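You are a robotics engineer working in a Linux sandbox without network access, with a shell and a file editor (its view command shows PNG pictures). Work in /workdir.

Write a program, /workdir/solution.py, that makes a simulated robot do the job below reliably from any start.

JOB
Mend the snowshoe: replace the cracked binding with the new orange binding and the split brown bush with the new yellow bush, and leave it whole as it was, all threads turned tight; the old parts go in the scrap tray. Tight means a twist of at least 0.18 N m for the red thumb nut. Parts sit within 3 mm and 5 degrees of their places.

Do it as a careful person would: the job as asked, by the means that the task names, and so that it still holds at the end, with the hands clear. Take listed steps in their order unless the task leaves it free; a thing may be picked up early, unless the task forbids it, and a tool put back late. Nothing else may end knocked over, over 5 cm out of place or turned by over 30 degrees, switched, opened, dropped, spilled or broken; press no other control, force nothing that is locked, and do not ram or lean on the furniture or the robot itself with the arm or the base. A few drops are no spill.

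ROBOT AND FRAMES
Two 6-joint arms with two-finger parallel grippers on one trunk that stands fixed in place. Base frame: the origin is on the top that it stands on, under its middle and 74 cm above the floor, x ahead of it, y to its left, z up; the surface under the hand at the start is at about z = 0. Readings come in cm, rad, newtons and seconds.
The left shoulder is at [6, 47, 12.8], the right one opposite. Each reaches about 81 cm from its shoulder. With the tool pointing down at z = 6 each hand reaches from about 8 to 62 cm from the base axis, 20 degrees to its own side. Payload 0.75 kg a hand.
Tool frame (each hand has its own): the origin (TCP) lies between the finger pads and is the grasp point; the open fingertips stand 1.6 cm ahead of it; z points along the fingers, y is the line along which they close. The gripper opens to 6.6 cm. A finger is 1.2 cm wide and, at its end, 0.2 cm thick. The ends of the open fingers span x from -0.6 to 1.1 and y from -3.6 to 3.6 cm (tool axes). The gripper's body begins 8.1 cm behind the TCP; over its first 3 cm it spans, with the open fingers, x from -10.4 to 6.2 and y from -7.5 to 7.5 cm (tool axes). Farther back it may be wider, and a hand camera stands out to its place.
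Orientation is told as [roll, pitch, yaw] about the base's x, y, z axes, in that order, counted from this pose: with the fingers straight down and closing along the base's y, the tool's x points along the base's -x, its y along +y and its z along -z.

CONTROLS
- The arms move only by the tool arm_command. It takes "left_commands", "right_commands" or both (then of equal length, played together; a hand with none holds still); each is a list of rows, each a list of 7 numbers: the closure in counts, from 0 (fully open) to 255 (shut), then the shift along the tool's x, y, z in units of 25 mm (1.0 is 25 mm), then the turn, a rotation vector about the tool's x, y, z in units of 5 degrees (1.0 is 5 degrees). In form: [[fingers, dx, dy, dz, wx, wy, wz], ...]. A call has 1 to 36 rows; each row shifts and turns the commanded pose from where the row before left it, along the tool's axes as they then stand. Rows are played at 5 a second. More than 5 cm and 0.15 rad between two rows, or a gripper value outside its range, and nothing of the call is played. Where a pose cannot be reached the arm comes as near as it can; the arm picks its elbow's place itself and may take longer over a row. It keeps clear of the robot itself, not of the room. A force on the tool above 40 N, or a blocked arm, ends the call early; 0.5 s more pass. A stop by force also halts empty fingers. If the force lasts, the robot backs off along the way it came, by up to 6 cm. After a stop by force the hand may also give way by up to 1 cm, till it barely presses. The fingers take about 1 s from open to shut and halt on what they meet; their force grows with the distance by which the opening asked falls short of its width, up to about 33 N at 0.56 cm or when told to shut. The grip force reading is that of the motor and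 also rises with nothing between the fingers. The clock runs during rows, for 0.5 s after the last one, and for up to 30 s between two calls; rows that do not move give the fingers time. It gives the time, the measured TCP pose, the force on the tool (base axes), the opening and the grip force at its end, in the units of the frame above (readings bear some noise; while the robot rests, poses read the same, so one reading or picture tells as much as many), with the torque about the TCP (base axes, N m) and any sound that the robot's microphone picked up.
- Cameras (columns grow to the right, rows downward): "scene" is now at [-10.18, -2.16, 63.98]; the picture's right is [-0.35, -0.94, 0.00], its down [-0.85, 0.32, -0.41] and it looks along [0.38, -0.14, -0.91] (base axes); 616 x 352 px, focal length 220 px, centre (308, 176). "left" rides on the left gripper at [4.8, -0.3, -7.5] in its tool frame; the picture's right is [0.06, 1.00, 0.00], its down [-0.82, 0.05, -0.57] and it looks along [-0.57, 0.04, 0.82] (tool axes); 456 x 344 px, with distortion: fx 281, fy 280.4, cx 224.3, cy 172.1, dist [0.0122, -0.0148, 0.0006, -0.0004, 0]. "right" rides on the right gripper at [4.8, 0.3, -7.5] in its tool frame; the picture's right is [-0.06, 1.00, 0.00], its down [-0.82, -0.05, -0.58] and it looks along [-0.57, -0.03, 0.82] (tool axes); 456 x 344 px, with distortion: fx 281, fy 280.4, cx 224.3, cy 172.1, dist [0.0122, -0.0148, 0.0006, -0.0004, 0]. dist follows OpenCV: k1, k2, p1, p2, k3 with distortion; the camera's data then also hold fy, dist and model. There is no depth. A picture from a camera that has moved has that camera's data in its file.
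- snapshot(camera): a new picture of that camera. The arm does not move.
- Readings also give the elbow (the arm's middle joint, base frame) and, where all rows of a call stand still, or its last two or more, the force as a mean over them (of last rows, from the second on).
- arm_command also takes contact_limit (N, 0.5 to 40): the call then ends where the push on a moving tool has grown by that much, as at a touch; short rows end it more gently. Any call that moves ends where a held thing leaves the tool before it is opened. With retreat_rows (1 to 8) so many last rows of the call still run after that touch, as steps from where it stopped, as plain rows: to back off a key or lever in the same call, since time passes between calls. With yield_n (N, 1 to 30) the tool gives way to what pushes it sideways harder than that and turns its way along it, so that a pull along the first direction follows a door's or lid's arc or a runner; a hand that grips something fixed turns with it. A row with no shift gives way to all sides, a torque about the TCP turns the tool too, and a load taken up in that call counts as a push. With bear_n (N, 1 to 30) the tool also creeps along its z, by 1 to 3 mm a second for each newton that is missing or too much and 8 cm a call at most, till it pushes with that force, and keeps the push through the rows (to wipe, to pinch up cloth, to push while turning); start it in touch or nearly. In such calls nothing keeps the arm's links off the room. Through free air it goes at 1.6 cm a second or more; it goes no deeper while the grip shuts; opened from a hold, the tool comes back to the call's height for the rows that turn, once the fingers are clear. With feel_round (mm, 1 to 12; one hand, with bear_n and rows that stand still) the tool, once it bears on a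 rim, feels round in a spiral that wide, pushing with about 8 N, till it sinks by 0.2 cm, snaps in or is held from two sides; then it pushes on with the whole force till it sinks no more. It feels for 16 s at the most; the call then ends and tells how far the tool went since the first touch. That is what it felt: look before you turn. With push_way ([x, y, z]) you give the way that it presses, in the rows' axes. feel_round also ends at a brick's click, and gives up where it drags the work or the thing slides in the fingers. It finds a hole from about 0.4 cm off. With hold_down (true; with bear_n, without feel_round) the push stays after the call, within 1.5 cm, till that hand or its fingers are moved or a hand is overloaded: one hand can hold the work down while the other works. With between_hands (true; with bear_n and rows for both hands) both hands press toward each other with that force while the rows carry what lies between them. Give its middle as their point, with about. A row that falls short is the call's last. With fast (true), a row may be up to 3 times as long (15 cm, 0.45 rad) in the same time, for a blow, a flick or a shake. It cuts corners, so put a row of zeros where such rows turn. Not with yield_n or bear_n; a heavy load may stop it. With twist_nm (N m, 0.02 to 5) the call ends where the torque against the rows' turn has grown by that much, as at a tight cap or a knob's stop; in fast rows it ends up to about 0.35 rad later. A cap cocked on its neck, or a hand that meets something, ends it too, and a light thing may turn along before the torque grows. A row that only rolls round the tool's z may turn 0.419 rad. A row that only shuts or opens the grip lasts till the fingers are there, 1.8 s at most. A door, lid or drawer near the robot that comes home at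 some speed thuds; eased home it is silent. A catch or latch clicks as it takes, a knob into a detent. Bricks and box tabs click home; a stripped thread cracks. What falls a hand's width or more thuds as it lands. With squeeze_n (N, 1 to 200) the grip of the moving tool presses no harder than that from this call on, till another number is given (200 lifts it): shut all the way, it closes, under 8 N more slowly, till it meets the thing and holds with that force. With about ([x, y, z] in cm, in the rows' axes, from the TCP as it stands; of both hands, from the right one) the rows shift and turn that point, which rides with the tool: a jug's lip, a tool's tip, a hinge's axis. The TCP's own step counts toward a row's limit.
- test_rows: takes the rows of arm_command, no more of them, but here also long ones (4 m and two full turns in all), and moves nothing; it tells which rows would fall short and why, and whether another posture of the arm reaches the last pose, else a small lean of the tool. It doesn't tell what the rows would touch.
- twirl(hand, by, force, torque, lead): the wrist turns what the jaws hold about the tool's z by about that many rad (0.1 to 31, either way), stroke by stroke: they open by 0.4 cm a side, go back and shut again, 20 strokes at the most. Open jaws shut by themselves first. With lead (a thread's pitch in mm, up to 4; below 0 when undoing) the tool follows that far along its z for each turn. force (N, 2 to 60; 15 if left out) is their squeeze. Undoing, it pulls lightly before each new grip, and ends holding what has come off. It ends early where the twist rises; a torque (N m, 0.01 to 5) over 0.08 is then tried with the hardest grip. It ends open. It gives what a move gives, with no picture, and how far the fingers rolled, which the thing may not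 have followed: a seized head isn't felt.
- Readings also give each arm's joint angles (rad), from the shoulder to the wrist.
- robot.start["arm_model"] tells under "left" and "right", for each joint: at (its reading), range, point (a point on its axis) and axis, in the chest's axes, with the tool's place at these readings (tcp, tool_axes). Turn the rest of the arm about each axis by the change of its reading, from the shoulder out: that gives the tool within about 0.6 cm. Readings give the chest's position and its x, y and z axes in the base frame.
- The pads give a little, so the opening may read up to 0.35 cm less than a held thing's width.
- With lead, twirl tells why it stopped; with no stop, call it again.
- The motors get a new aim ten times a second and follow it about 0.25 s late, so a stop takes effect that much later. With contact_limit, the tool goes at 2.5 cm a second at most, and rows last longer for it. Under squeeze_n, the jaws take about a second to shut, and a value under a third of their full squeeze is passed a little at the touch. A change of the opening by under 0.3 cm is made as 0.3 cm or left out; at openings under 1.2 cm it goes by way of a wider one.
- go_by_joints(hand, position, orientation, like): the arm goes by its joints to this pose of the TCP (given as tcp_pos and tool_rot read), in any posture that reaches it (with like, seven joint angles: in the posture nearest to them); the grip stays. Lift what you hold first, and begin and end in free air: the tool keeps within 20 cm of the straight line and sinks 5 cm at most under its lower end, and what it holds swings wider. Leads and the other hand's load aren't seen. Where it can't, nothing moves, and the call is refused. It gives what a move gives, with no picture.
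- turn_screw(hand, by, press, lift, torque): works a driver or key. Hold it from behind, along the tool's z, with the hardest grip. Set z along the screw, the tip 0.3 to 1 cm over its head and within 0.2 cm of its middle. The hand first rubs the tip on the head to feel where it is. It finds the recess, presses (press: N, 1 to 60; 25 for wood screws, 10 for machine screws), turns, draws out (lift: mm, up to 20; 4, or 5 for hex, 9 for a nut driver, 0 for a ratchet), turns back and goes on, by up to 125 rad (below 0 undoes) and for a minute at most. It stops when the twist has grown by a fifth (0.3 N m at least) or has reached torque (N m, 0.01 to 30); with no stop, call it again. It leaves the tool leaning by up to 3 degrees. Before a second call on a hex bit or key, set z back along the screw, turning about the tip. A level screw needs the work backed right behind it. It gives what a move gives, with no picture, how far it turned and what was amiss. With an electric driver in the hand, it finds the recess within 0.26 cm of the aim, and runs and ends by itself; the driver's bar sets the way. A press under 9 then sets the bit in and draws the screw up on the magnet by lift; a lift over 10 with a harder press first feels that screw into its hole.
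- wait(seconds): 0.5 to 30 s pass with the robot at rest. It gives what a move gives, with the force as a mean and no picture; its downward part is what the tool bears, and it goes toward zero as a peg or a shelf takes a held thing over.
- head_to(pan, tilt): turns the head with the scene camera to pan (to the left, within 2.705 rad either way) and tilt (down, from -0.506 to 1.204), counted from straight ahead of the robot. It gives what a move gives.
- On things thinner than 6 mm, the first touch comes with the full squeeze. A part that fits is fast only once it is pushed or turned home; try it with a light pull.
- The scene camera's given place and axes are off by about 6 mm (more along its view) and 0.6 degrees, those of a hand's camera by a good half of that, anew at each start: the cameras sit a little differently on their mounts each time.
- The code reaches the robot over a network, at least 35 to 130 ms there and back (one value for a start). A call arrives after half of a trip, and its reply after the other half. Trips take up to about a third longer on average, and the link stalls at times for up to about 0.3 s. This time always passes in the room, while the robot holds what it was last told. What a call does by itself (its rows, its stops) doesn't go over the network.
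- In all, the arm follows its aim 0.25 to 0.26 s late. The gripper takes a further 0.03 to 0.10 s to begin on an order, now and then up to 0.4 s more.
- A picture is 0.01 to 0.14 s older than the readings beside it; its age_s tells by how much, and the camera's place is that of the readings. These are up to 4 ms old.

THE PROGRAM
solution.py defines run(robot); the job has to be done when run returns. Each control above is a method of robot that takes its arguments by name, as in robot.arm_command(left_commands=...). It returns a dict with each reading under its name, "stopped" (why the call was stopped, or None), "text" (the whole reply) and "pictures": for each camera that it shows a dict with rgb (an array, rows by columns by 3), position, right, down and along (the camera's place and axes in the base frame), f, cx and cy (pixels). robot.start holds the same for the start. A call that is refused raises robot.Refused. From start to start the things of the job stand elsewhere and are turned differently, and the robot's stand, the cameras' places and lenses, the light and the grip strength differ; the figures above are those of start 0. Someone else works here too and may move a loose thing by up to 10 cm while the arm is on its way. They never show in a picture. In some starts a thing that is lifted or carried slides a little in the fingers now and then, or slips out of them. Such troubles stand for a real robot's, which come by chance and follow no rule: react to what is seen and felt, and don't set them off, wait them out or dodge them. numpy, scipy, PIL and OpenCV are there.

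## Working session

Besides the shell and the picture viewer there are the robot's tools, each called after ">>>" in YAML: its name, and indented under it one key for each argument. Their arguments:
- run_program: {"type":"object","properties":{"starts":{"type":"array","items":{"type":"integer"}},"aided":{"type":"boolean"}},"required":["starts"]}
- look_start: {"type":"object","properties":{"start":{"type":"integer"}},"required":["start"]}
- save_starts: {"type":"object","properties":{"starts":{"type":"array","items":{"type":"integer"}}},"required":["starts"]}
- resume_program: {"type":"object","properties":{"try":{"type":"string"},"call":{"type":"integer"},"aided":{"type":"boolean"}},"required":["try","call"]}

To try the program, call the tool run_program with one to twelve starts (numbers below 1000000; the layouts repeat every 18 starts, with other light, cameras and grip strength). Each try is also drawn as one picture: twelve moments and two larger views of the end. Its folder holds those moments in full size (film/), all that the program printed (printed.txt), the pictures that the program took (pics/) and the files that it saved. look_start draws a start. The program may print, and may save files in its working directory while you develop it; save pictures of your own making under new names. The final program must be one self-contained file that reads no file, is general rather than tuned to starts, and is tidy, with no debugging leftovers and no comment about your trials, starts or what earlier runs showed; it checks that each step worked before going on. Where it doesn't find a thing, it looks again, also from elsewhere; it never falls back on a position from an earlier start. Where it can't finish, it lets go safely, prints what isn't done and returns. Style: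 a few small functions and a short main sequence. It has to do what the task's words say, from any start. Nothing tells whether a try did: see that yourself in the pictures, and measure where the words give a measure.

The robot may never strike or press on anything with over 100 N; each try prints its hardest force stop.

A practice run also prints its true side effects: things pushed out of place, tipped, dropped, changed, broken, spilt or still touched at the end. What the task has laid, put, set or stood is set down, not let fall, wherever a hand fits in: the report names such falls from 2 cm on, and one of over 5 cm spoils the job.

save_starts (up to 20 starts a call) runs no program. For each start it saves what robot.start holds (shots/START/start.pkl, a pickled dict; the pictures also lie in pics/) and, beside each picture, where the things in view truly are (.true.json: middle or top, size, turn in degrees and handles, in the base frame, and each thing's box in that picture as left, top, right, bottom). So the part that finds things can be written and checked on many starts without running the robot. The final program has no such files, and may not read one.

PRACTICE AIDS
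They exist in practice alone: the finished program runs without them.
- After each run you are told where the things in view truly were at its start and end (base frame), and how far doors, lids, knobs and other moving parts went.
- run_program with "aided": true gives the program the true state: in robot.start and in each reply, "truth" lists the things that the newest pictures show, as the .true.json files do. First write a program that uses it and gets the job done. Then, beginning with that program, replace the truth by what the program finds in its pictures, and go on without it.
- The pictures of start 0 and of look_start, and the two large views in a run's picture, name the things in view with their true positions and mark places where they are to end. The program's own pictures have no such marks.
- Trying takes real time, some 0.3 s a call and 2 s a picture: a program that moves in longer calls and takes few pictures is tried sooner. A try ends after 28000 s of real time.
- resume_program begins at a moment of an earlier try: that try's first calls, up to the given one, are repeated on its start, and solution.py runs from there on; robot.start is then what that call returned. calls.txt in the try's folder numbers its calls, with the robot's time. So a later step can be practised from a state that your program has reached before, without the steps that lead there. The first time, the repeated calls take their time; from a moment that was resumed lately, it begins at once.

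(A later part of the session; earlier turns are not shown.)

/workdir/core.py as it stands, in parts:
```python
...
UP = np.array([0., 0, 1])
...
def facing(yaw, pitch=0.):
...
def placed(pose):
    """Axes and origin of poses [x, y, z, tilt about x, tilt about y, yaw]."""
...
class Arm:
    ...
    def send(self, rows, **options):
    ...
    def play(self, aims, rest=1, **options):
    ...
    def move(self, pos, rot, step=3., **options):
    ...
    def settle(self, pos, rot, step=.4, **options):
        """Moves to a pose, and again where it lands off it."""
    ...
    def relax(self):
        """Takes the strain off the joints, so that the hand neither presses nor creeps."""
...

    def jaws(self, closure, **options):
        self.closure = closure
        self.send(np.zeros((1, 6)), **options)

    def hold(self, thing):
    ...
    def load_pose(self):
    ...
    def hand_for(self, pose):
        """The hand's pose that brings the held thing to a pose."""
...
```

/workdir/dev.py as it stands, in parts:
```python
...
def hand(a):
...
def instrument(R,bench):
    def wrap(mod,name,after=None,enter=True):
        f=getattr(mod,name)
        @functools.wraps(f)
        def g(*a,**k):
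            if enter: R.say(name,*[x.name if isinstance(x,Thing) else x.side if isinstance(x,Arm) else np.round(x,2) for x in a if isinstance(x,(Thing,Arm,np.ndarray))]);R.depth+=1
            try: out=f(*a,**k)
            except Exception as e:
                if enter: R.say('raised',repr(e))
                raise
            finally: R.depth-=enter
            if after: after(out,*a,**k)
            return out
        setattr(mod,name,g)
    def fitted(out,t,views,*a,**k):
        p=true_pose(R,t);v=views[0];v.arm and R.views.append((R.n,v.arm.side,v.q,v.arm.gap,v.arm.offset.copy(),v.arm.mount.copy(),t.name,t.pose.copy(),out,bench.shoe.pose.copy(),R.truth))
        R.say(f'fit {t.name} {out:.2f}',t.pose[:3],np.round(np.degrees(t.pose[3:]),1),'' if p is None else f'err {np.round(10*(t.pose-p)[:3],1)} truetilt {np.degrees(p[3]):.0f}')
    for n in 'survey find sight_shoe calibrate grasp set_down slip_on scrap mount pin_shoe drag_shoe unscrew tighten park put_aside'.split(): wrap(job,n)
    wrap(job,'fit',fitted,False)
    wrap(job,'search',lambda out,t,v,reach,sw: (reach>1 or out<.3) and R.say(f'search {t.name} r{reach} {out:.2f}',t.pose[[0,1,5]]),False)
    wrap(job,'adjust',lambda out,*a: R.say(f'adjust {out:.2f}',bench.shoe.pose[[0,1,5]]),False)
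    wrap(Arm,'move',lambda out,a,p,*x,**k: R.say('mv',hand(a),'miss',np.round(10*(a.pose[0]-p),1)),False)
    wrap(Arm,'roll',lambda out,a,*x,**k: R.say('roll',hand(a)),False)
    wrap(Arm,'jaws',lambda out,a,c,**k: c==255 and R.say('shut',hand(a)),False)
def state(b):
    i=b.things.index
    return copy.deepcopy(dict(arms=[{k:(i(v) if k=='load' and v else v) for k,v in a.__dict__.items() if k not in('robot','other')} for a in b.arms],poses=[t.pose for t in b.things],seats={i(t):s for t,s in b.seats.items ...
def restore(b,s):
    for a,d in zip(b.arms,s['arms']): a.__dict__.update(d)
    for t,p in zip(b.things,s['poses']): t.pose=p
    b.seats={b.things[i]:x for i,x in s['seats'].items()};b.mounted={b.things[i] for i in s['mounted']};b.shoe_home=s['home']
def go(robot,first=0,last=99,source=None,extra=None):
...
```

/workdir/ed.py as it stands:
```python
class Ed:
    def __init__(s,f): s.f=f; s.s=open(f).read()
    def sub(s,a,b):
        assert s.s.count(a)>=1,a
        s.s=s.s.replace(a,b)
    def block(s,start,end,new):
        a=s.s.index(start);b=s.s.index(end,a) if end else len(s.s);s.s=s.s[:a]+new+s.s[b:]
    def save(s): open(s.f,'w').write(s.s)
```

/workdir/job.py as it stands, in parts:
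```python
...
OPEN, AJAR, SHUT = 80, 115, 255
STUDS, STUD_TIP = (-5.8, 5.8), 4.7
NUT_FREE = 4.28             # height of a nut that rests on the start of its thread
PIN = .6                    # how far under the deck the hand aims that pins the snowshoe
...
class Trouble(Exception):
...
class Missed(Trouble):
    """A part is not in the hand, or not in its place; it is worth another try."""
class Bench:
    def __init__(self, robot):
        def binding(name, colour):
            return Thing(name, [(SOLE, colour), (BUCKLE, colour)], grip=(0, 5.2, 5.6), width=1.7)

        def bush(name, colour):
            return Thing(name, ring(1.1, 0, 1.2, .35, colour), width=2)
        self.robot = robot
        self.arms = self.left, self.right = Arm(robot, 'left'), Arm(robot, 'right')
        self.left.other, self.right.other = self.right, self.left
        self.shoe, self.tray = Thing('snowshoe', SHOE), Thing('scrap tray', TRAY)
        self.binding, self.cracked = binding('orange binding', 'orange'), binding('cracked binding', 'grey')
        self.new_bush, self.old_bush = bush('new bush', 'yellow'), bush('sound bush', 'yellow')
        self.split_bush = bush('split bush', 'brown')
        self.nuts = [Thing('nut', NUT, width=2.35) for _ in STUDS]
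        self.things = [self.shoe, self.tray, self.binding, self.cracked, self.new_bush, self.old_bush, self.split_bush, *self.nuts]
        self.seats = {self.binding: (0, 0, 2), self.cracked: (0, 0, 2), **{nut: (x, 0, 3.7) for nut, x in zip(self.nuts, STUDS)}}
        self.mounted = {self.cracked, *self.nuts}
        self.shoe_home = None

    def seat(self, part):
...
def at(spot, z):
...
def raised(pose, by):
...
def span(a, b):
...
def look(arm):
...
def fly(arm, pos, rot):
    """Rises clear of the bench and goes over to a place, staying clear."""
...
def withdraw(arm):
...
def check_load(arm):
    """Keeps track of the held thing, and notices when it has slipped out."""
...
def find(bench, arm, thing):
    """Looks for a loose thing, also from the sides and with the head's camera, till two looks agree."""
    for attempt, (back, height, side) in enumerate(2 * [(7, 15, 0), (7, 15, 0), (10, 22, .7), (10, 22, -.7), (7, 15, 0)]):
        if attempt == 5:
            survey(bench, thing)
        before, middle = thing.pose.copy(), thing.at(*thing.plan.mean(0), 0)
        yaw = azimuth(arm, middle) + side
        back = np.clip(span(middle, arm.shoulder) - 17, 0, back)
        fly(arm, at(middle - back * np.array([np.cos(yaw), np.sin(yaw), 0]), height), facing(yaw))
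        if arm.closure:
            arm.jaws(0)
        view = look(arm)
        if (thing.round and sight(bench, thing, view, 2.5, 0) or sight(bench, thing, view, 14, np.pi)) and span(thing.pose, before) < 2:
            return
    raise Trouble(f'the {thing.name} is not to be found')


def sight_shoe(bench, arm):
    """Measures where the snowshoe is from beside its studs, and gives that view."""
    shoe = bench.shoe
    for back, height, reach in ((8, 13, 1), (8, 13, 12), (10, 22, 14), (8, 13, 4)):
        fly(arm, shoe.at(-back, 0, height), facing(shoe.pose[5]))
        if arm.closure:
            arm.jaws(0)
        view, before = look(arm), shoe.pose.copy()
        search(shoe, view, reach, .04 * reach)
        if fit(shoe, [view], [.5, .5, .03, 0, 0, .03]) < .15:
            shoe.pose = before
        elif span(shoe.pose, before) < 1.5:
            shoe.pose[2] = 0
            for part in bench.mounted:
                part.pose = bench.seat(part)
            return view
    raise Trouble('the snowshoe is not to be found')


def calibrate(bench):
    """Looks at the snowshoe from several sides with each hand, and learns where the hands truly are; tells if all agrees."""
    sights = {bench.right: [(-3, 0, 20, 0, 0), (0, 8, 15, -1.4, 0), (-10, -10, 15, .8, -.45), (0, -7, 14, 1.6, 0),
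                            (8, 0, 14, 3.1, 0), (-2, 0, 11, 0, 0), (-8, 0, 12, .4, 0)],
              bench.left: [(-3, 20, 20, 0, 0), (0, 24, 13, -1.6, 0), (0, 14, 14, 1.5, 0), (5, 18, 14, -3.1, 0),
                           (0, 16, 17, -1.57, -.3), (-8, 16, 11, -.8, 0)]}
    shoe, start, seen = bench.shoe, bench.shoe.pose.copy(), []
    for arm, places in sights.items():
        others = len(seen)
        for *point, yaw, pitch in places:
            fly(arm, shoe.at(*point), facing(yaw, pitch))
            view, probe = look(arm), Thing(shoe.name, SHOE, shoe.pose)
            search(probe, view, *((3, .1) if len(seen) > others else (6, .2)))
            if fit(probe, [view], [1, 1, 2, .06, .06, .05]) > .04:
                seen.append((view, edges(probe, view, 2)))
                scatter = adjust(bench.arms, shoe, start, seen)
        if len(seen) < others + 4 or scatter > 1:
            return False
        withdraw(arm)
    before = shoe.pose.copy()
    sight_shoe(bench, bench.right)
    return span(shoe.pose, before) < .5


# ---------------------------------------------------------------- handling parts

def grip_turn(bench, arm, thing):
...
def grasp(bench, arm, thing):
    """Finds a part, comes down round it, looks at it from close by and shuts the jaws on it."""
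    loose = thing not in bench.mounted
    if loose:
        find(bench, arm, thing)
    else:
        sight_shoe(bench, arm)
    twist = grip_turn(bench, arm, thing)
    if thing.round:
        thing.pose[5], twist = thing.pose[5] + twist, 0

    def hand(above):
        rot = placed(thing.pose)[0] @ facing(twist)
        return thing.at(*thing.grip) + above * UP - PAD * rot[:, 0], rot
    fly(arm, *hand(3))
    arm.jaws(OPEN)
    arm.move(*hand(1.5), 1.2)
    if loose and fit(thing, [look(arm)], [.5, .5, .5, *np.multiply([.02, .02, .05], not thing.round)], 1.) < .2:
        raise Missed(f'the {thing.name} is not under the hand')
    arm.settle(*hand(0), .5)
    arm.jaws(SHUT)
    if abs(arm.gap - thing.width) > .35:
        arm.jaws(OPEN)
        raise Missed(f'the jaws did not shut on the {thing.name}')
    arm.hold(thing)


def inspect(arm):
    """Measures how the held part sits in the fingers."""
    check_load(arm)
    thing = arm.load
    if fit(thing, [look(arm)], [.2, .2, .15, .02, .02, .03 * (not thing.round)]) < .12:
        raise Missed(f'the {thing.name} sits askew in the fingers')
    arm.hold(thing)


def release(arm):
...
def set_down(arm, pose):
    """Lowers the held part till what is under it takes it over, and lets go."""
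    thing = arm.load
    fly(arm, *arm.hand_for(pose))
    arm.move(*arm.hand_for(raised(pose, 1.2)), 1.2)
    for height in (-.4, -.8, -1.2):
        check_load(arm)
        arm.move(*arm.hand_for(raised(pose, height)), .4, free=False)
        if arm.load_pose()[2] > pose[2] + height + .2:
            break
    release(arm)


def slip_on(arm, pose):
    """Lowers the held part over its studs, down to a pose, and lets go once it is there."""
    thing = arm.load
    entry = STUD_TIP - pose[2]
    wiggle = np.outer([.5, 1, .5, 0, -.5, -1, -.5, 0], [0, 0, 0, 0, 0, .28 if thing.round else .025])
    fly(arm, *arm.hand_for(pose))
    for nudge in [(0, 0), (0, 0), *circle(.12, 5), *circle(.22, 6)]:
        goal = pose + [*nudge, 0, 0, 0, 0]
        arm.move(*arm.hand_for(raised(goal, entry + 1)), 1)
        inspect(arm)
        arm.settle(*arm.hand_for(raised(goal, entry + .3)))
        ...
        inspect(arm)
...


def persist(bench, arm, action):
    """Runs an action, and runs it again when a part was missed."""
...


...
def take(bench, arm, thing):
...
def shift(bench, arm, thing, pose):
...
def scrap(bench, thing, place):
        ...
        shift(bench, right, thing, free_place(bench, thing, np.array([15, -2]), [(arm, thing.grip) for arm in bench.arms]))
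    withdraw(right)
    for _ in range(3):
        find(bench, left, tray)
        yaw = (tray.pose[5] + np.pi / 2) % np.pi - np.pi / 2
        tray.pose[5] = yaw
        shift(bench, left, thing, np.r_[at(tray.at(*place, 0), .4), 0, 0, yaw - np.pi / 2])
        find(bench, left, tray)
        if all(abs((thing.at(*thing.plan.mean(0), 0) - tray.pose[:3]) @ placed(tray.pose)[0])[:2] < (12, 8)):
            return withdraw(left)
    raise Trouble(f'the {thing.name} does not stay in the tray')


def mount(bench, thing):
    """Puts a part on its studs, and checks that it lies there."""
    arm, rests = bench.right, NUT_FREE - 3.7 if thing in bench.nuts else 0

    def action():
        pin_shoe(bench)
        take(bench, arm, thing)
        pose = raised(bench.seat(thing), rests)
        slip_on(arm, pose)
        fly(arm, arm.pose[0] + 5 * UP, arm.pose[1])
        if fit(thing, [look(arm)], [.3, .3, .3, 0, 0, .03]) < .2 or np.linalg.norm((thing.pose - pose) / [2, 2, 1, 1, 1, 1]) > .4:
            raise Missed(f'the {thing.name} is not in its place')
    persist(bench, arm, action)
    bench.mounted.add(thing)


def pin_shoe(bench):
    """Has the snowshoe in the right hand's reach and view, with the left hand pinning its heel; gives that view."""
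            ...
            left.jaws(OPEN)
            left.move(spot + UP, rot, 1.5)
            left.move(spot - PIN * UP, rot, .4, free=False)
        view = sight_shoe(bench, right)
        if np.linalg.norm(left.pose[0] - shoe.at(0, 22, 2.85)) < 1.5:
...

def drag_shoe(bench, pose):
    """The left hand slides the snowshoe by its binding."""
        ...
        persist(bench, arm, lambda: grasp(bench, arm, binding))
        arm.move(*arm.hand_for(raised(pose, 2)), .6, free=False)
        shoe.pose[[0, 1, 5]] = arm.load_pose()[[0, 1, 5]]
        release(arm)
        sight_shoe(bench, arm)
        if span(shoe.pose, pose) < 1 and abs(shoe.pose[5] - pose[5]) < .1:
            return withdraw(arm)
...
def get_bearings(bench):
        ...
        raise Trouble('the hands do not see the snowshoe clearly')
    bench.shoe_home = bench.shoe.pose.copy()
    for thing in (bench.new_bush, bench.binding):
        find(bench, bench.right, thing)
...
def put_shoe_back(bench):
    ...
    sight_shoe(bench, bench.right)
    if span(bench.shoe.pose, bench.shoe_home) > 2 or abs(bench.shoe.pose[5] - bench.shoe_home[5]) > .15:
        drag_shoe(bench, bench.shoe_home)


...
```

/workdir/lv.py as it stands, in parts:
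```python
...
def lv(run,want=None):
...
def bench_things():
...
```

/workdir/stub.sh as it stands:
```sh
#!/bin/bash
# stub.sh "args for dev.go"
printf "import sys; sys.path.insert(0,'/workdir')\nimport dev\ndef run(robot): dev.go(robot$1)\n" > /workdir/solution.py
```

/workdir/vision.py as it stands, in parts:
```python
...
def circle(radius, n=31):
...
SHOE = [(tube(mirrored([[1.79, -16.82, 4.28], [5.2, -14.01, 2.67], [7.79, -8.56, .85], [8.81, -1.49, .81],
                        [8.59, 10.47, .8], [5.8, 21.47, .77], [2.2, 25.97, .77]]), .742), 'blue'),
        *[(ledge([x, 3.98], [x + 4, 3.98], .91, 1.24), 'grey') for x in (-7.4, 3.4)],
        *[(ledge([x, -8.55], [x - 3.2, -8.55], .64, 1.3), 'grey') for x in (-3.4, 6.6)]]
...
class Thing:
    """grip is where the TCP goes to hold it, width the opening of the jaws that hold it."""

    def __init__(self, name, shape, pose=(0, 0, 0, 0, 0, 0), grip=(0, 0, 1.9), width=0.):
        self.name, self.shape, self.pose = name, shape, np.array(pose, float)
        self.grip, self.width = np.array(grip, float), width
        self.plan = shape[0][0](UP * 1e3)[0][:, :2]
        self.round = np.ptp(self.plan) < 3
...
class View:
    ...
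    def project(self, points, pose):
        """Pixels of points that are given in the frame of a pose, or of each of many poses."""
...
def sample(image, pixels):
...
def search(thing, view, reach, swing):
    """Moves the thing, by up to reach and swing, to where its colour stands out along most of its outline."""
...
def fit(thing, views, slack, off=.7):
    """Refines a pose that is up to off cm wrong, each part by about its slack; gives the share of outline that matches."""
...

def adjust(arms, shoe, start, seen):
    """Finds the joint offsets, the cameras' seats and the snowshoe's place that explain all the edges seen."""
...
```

View /workdir/a.png

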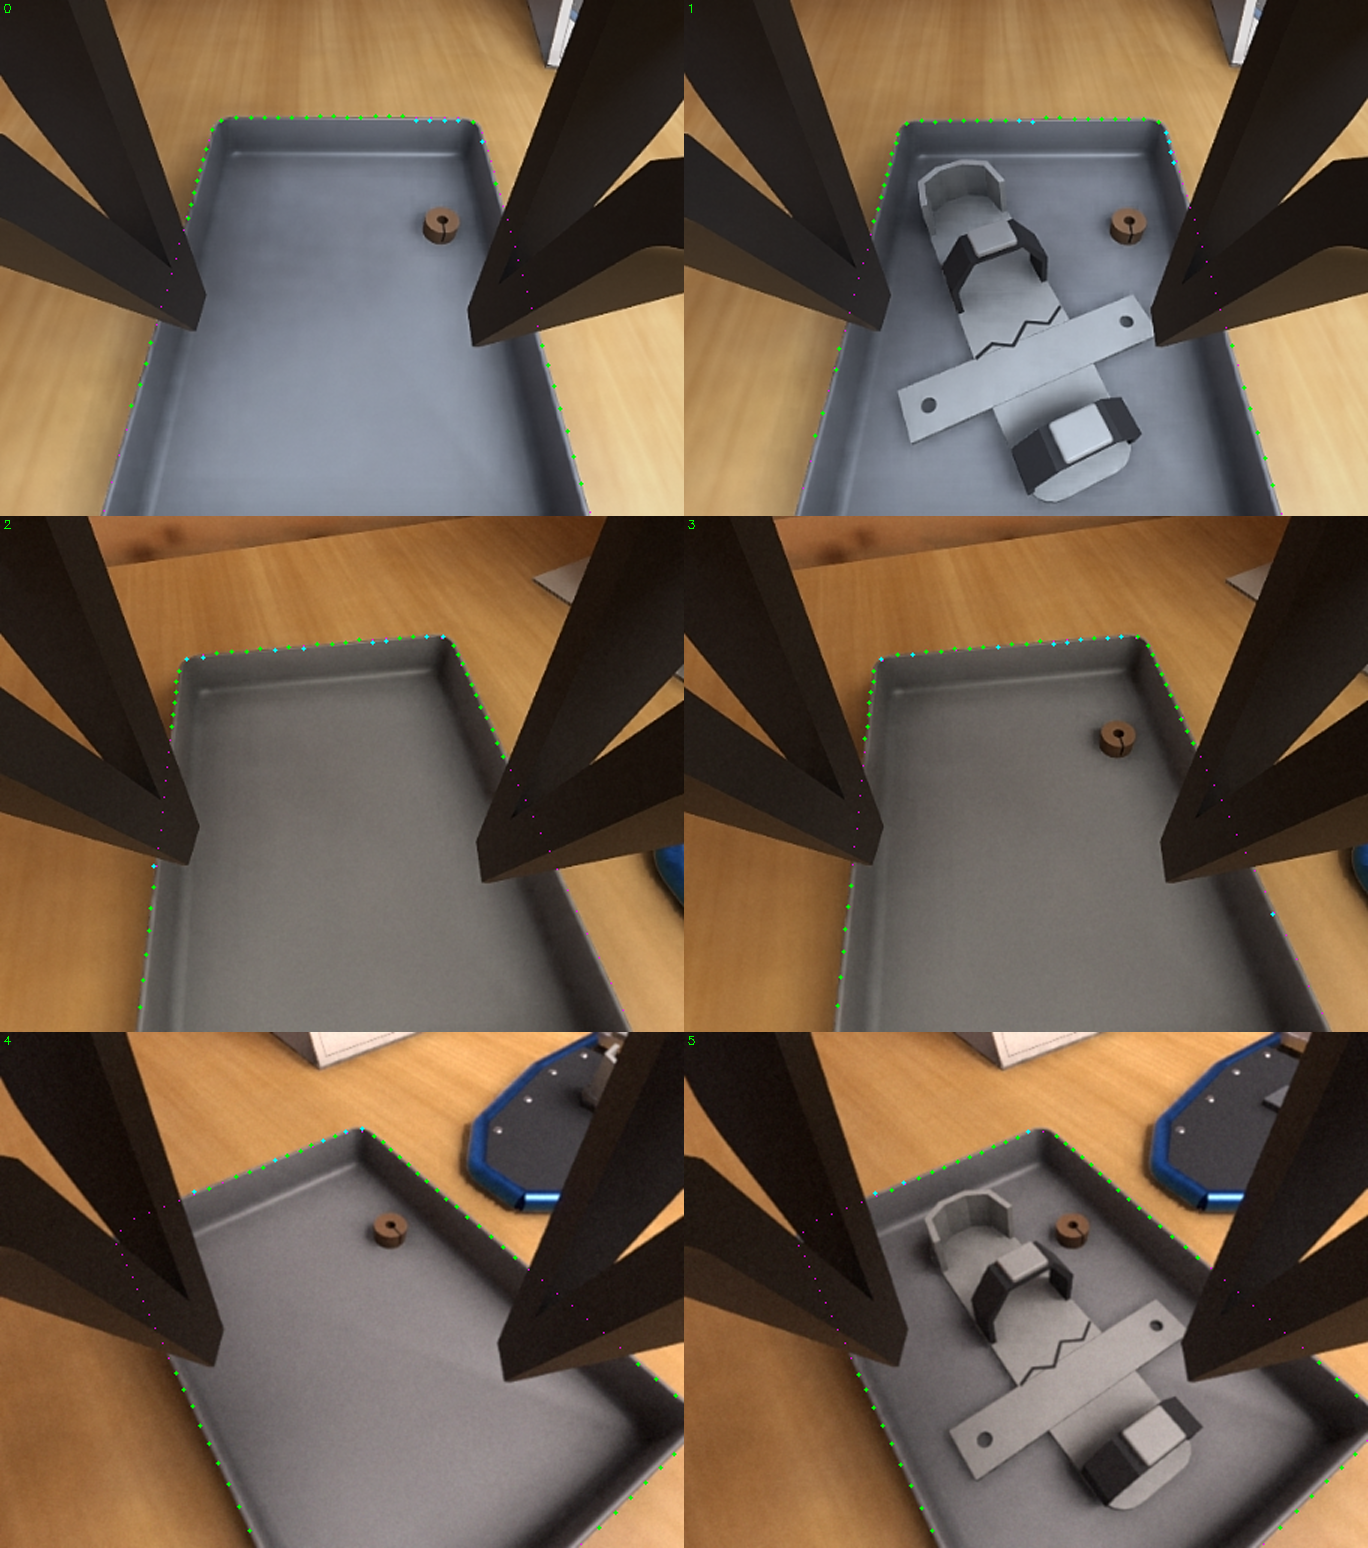

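```bash
cd /workdir && cat > checktest.py <<'E'
from lv import *
import re
def clutter(tray, view):
    pixels = view.project(np.mgrid[-10:10:.25, -7:7:.25, 0:1].T[0], tray.pose)
    blue = sample(view.rgb[..., 2], pixels)[sample(view.free, pixels) == 1]
    return (blue < .6 * np.median(blue)).sum() / 16
T=bench_things();res={}
for run in [d[5:] for d in sorted(glob.glob('runs/02[12]_*'))]:
    V=lv(run);o=[]
    for n,v,name,pose,share,sp,truth in V:
        if name=='scrap tray': T[name].pose=pose;o.append(round(clutter(T[name],v),1))
    print(run,*o)
    for a,b in zip(V,V[1:]):
        if b[2]=='snowshoe' and a[2]!='snowshoe' and a[1].arm.gap>4 and a[1].arm.pose[0][2]>9 and a[3][2]>1.5:
            t=T[a[2]];T['snowshoe'].pose=b[3];x=0 if not t.round else 5.8*np.sign(a[3][0]-b[3][0])
            seat=np.r_[T['snowshoe'].at(x,0,{'nut':4.28,'orange binding':2}.get(a[2],2.5)),b[3][3:]];t.pose=seat.copy()
            sh=fit(t,[b[1]],[.3,.3,.3,0,0,.03]);res.setdefault((a[2],x),[]).append(np.r_[sh,(t.pose-seat)[:3],np.linalg.norm((t.pose-seat)/[2,2,1,1,1,1])])
for k,r in res.items(): r=np.array(r);print(k,len(r),'min',r.min(0),'max',r.max(0))
E
python3 checktest.py
```

```text
021_start1 0.0 4.8 5.4 42.3
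021_start17 0.0 4.8 4.7 43.1
021_start3 0.0 0.6 4.9 5.4 33.9
021_start4 0.0 5.6 6.3 36.9
022_start0 0.0 0.0 6.3 5.4 37.4
022_start10 0.0 5.3 5.2 39.5
022_start2 0.0 4.6 4.6 44.3
022_start5 0.0 0.0 5.0 4.8 38.2
022_start6 0.0 4.1 4.1 44.3
022_start7 0.0 4.9 4.1 33.5
022_start8 0.0 4.6 3.8 34.6
022_start9 0.1 4.7 4.6 42.4
('nut', np.float64(-5.8)) 12 min [ 0.89 -0.02 -0.03 -0.03  0.02] max [0.98 0.05 0.05 0.12 0.12]
('nut', np.float64(5.8)) 12 min [ 0.93  0.09 -0.04 -0.22  0.07] max [ 1.    0.35  0.03 -0.04  0.28]
('orange binding', 0) 8 min [ 0.52 -0.02 -0.09 -0.12  0.07] max [ 0.6   0.17  0.07 -0.02  0.15]
('new bush', np.float64(-5.8)) 8 min [ 0.62 -0.14 -0.11 -0.05  0.06] max [0.8  0.03 0.05 0.14 0.16]
('sound bush', np.float64(5.8)) 8 min [ 0.2  -0.03 -0.35 -0.1   0.02] max [0.4  0.1  0.08 0.03 0.19]
```

```bash
cd /workdir && python3 - <<'E'
from ed import Ed
e=Ed('core.py')
e.sub('''    def jaws(self, closure, **options):
        self.closure = closure
        self.send(np.zeros((1, 6)), **options)
''','''    def jaws(self, closure, squeeze=200):
        self.closure = closure
        self.send(np.zeros((1, 6)), squeeze_n=squeeze)
''')
e.save()
e=Ed('vision.py')
e.sub('''    """grip is where the TCP goes to hold it, width the opening of the jaws that hold it."""

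    def __init__(self, name, shape, pose=(0, 0, 0, 0, 0, 0), grip=(0, 0, 1.9), width=0.):
        self.name, self.shape, self.pose = name, shape, np.array(pose, float)
        self.grip, self.width = np.array(grip, float), width
''','''    """grip is where the TCP goes to hold it, width the opening of the jaws then, squeeze what it bears without squashing."""

    def __init__(self, name, shape, pose=(0, 0, 0, 0, 0, 0), grip=(0, 0, 2), width=0., squeeze=200):
        self.name, self.shape, self.pose = name, shape, np.array(pose, float)
        self.grip, self.width, self.squeeze = np.array(grip, float), width, squeeze
''')
e.sub('''def adjust(arms''','''def clutter(tray, view):
    """How many square cm of the tray's floor are covered by something darker or browner."""
    pixels = view.project(np.mgrid[-10:10:.25, -7:7:.25, 0:1].T[0], tray.pose)
    blue = sample(view.rgb[..., 2], pixels)[sample(view.free, pixels) == 1]
    return (blue < .6 * np.median(blue)).sum() / 16


def adjust(arms''')
e.save()
e=Ed('job.py')
e.sub("grip=(0, 5.2, 5.6)","grip=(0, 5.2, 6)")
e.sub("colour), width=2)","colour), width=2.05, squeeze=10)")
e.sub("        self.shoe_home = None\n","        self.dragged = np.zeros(6)\n")
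e.sub("    bench.shoe_home = bench.shoe.pose.copy()\n","")
e.sub('''and span(thing.pose, before) < 2:
            return
''','''and span(thing.pose, before) < 2:
            return view
''')
e.sub('''    """Looks for a loose thing, also from the sides and with the head's camera, till two looks agree."""''',
'''    """Looks for a loose thing, also from the sides and with the head's camera, till two looks agree; gives the last."""''')
e.block("def sight_shoe(","def calibrate(",'''def follow_shoe(bench, view, least, reach=0):
    """Measures where the snowshoe is, if at least that share of its outline shows; tells whether it does."""
    probe = Thing(bench.shoe.name, SHOE, bench.shoe.pose)
    if reach:
        search(probe, view, reach, .04 * reach)
    if fit(probe, [view], [.5, .5, .03, 0, 0, .03 if reach else .01], 1.) < least:
        return False
    bench.shoe.pose = probe.pose * [1, 1, 0, 1, 1, 1]
    for part in bench.mounted:
        part.pose = bench.seat(part)
    return True


def sight_shoe(bench, arm):
    """Looks at the snowshoe from beside its studs, till two looks agree; gives the last."""
    shoe = bench.shoe
    for back, height, reach in ((8, 13, 1), (8, 13, 12), (8, 13, 4), (10, 22, 14), (8, 13, 4)):
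        fly(arm, shoe.at(-back, 0, height), facing(shoe.pose[5]))
        if arm.closure:
            arm.jaws(0)
        view, before = look(arm), shoe.pose
        if follow_shoe(bench, view, .17, reach) and span(shoe.pose, before) < 1.5:
            return view
    raise Trouble('the snowshoe is not to be found')


''')
e.sub('''    if loose and fit(thing, [look(arm)], [.5, .5, .5, *np.multiply([.02, .02, .05], not thing.round)], 1.) < .2:
        raise Missed(f'the {thing.name} is not under the hand')
    arm.settle(*hand(0), .5)
    arm.jaws(SHUT)
''','''    if fit(thing, [look(arm)], [.5, .5, .5 if loose else .05, 0, 0, .05 * (not thing.round)], 1.) < (.25 if thing.round else .08):
        raise Missed(f'the {thing.name} is not under the hand')
    arm.settle(*hand(0), .5)
    arm.relax()
    arm.jaws(SHUT, thing.squeeze if loose else 200)
''')
e.sub('''    """Measures how the held part sits in the fingers."""
    check_load(arm)
    thing = arm.load
    if fit(thing, [look(arm)], [.2, .2, .15, .02, .02, .03 * (not thing.round)]) < .12:
        raise Missed(f'the {thing.name} sits askew in the fingers')
    arm.hold(thing)
''','''    """Measures how the held part sits in the fingers, and gives that view."""
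    check_load(arm)
    thing, view = arm.load, look(arm)
    if fit(thing, [view], [.2, .2, .15, .02, .02, .03 * (not thing.round)]) < (.3 if thing.round else .12):
        raise Missed(f'the {thing.name} sits askew in the fingers')
    arm.hold(thing)
    return view
''')
e.sub('''    arm.move(*arm.hand_for(raised(pose, 1.2)), 1.2)
    for height''','''    arm.move(*arm.hand_for(raised(pose, 1.2)), 1.2)
    if arm.load_pose()[2] > pose[2] + 2:
        raise Missed(f'something is in the way of the {thing.name}')
    for height''')
e.block("def slip_on(","def persist(",'''def slip_on(bench, arm, rests):
    """Lowers the held part over its studs, till it rests that far above its seat, and lets go."""
    thing = arm.load
    wiggle = np.outer([.5, 1, .5, 0, -.5, -1, -.5, 0], [0, 0, 0, 0, 0, .28 if thing.round else .025])

    def above_tip(nudge, height):
        seat = bench.seat(thing)
        return arm.hand_for(np.r_[seat[:2] + nudge, STUD_TIP + height, seat[3:]])
    fly(arm, *above_tip(0, 0))
    for nudge in [0, 0, *circle(.14, 5)]:
        arm.move(*above_tip(nudge, 1), 1)
        follow_shoe(bench, inspect(arm), .07)
        arm.settle(*above_tip(nudge, .3))
        arm.move(*above_tip(nudge, -.45), .2, free=False)
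        arm.play(arm.aim + wiggle)
        inspect(arm)
        if max(thing.at(x, 0, 0)[2] for x in ([0] if thing.round else STUDS)) < STUD_TIP - .22:
            pose = raised(bench.seat(thing), rests)
            arm.move(*arm.hand_for(np.r_[thing.pose[:2], pose[2] - .25, pose[3:]]), .3, free=False)
            check_load(arm)
            if thing.pose[2] < pose[2] + .35:
                return release(arm)
    raise Missed(f'the {thing.name} does not go over the studs')


''')
e.block("    withdraw(right)\n    for _ in range(3):\n        find(bench, left, tray)","def pin_shoe(",'''    withdraw(right)
    covered = clutter(tray, find(bench, left, tray))
    for _ in range(3):
        tray.pose[5] = (tray.pose[5] + np.pi / 2) % np.pi - np.pi / 2
        shift(bench, left, thing, np.r_[at(tray.at(*place, 0), .4), 0, 0, tray.pose[5] - np.pi / 2])
        arrived = clutter(tray, find(bench, left, tray)) > covered + 1.5
        if arrived and all(abs((thing.at(*thing.plan.mean(0), 0) - tray.pose[:3]) @ placed(tray.pose)[0])[:2] < (12, 8)):
            return withdraw(left)
    raise Trouble(f'the {thing.name} does not stay in the tray')


def mount(bench, thing):
    """Puts a part on its studs, and checks that it lies there."""
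    arm, rests = bench.right, NUT_FREE - 3.7 if thing in bench.nuts else 0

    def action():
        pin_shoe(bench)
        take(bench, arm, thing)
        slip_on(bench, arm, rests)
        fly(arm, arm.pose[0] + 5 * UP, arm.pose[1])
        seen = fit(thing, [look(arm)], [.3, .3, .3, 0, 0, .03]) > .2
        sight_shoe(bench, arm)
        if not seen or np.linalg.norm((thing.pose - raised(bench.seat(thing), rests)) / [2, 2, 1, 1, 1, 1]) > .4:
            raise Missed(f'the {thing.name} is not in its place')
    persist(bench, arm, action)
    bench.mounted.add(thing)


''')
e.sub('''            left.move(spot + UP, rot, 1.5)
            left.move(spot - PIN * UP, rot, .4, free=False)
''','''            if left.move(spot + UP, rot, 1.2):
                left.move(spot - PIN * UP, rot, .4, free=False)
''')
e.sub('''        arm.move(*arm.hand_for(raised(pose, 2)), .6, free=False)
        shoe.pose[[0, 1, 5]] = arm.load_pose()[[0, 1, 5]]
        release(arm)
        sight_shoe(bench, arm)
''','''        before = shoe.pose
        arm.move(*arm.hand_for(raised(pose, 2)), .6, free=False)
        shoe.pose = arm.load_pose() * [1, 1, 0, 0, 0, 1]
        release(arm)
        sight_shoe(bench, arm)
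        bench.dragged += shoe.pose - before
''')
e.sub('''    if span(bench.shoe.pose, bench.shoe_home) > 2 or abs(bench.shoe.pose[5] - bench.shoe_home[5]) > .15:
        drag_shoe(bench, bench.shoe_home)
''','''    if np.linalg.norm(bench.dragged) > 1.5:
        drag_shoe(bench, bench.shoe.pose - bench.dragged)
''')
e.save()
e=Ed('dev.py')
e.sub("home=b.shoe_home","dragged=b.dragged");e.sub("b.shoe_home=s['home']","b.dragged=s.get('dragged',np.zeros(6))")
e.sub("lambda out,a,c,**k: c==255","lambda out,a,c,*x,**k: c==255")
e.save()
E
grep -n "bench.shoe.pose\b" job.py | head -30; ./stub.sh ""; python3 -c "import dev"
```

```text
110:    yaw = bench.shoe.pose[5]
168:    probe = Thing(bench.shoe.name, SHOE, bench.shoe.pose)
173:    bench.shoe.pose = probe.pose * [1, 1, 0, 1, 1, 1]
198:    shoe, start, seen = bench.shoe, bench.shoe.pose.copy(), []
562:        drag_shoe(bench, bench.shoe.pose - bench.dragged)
```

```bash
cd /workdir && cat > shoetest2.py <<'E'
from lv import *
import vision
from multiprocessing import Pool
RUNS=[d[5:] for d in sorted(glob.glob('runs/02[12]_*'))]
def one(run):
    shoe=bench_things()['snowshoe'];rng=np.random.default_rng(1);out=[]
    for n,v,name,pose,share,_,truth in lv(run,lambda n,name:name=='snowshoe' and n>33)[::2]:
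        shoe.pose=pose;search(shoe,v,1,.04);good=fit(shoe,[v],[.5,.5,.03,0,0,.03],1.);ref=shoe.pose*[1,1,0,0,0,1]
        for k in range(3):
            a=rng.uniform(0,6.28) if k else np.pi/2*rng.choice([-1,1]);d=rng.uniform(1.5,10 if k else 4);row=[v.arm.side=='left',good,d]
            for reach in(1,12):
                shoe.pose=ref+[d*np.cos(a),d*np.sin(a),0,0,0,rng.uniform(-.1,.1)*(k>0)]
                search(shoe,v,reach,.04*reach);row+=[fit(shoe,[v],[.5,.5,.03,0,0,.03],1.),np.linalg.norm((shoe.pose-ref)[:2])]
            out.append(row)
    return out
if __name__=='__main__':
    with Pool(2) as p: O=np.array(sum(p.map(one,RUNS),[]),float)
    print(len(O),'good share right',O[O[:,0]==0,1].min(),'left',np.unique(O[O[:,0]==1,1].round(2)))
    for c in(3,5):
        wrong=O[:,c+1]>.2;print('wrong',wrong.sum(),'top shares',np.sort(O[wrong,c])[-6:],'errs',O[wrong][np.argsort(O[wrong,c])[-6:],c+1])
E
OMP_NUM_THREADS=1 python3 shoetest2.py
```

```text
351 good share right 0.15775401069518716 left [0.27 0.28 0.29 0.3  0.32 0.33 0.36 0.39]
wrong 67 top shares [0.2  0.2  0.21 0.24 0.24 0.25] errs [0.26 1.07 0.26 0.23 1.05 0.22]
wrong 3 top shares [0.24 0.25 0.25] errs [1.05 1.05 1.05]
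```

```bash
cd /workdir && cat > shoetest3.py <<'E'
from lv import *
from multiprocessing import Pool
RUNS=[d[5:] for d in sorted(glob.glob('runs/02[12]_*'))]
def one(run):
    shoe=bench_things()['snowshoe'];rng=np.random.default_rng(1);out=[]
    for n,v,name,pose,share,_,truth in lv(run,lambda n,name:name=='snowshoe' and n>33):
        res=[]
        for k in range(4):
            shoe.pose=pose*[1,1,0,0,0,1]+rng.uniform(-1,1,6)*[.8,.8,0,0,0,.03]*(k>0);search(shoe,v,1,.04);s=shoe.pose.copy()
            for off in(.7,1.):
                shoe.pose=s.copy();res.append([fit(shoe,[v],[.5,.5,.03,0,0,.03],off),*shoe.pose[:2],*s[:2]])
        res=np.array(res);err=np.linalg.norm(res[:,1:3]-res[res[:,0].argmax(),1:3],axis=1)
        if err.max()>.1: print(run,n,v.arm.side,res[:,0],err,res[::2,4]-res[res[:,0].argmax(),2])
        out.append(err)
    return out
if __name__=='__main__':
    with Pool(2) as p: O=np.array(sum(p.map(one,RUNS),[]),float)
    print(len(O),(O[:,::2]>.1).sum(),(O[:,1::2]>.1).sum())
E
OMP_NUM_THREADS=1 python3 shoetest3.py
```

```text
230 4 0
```

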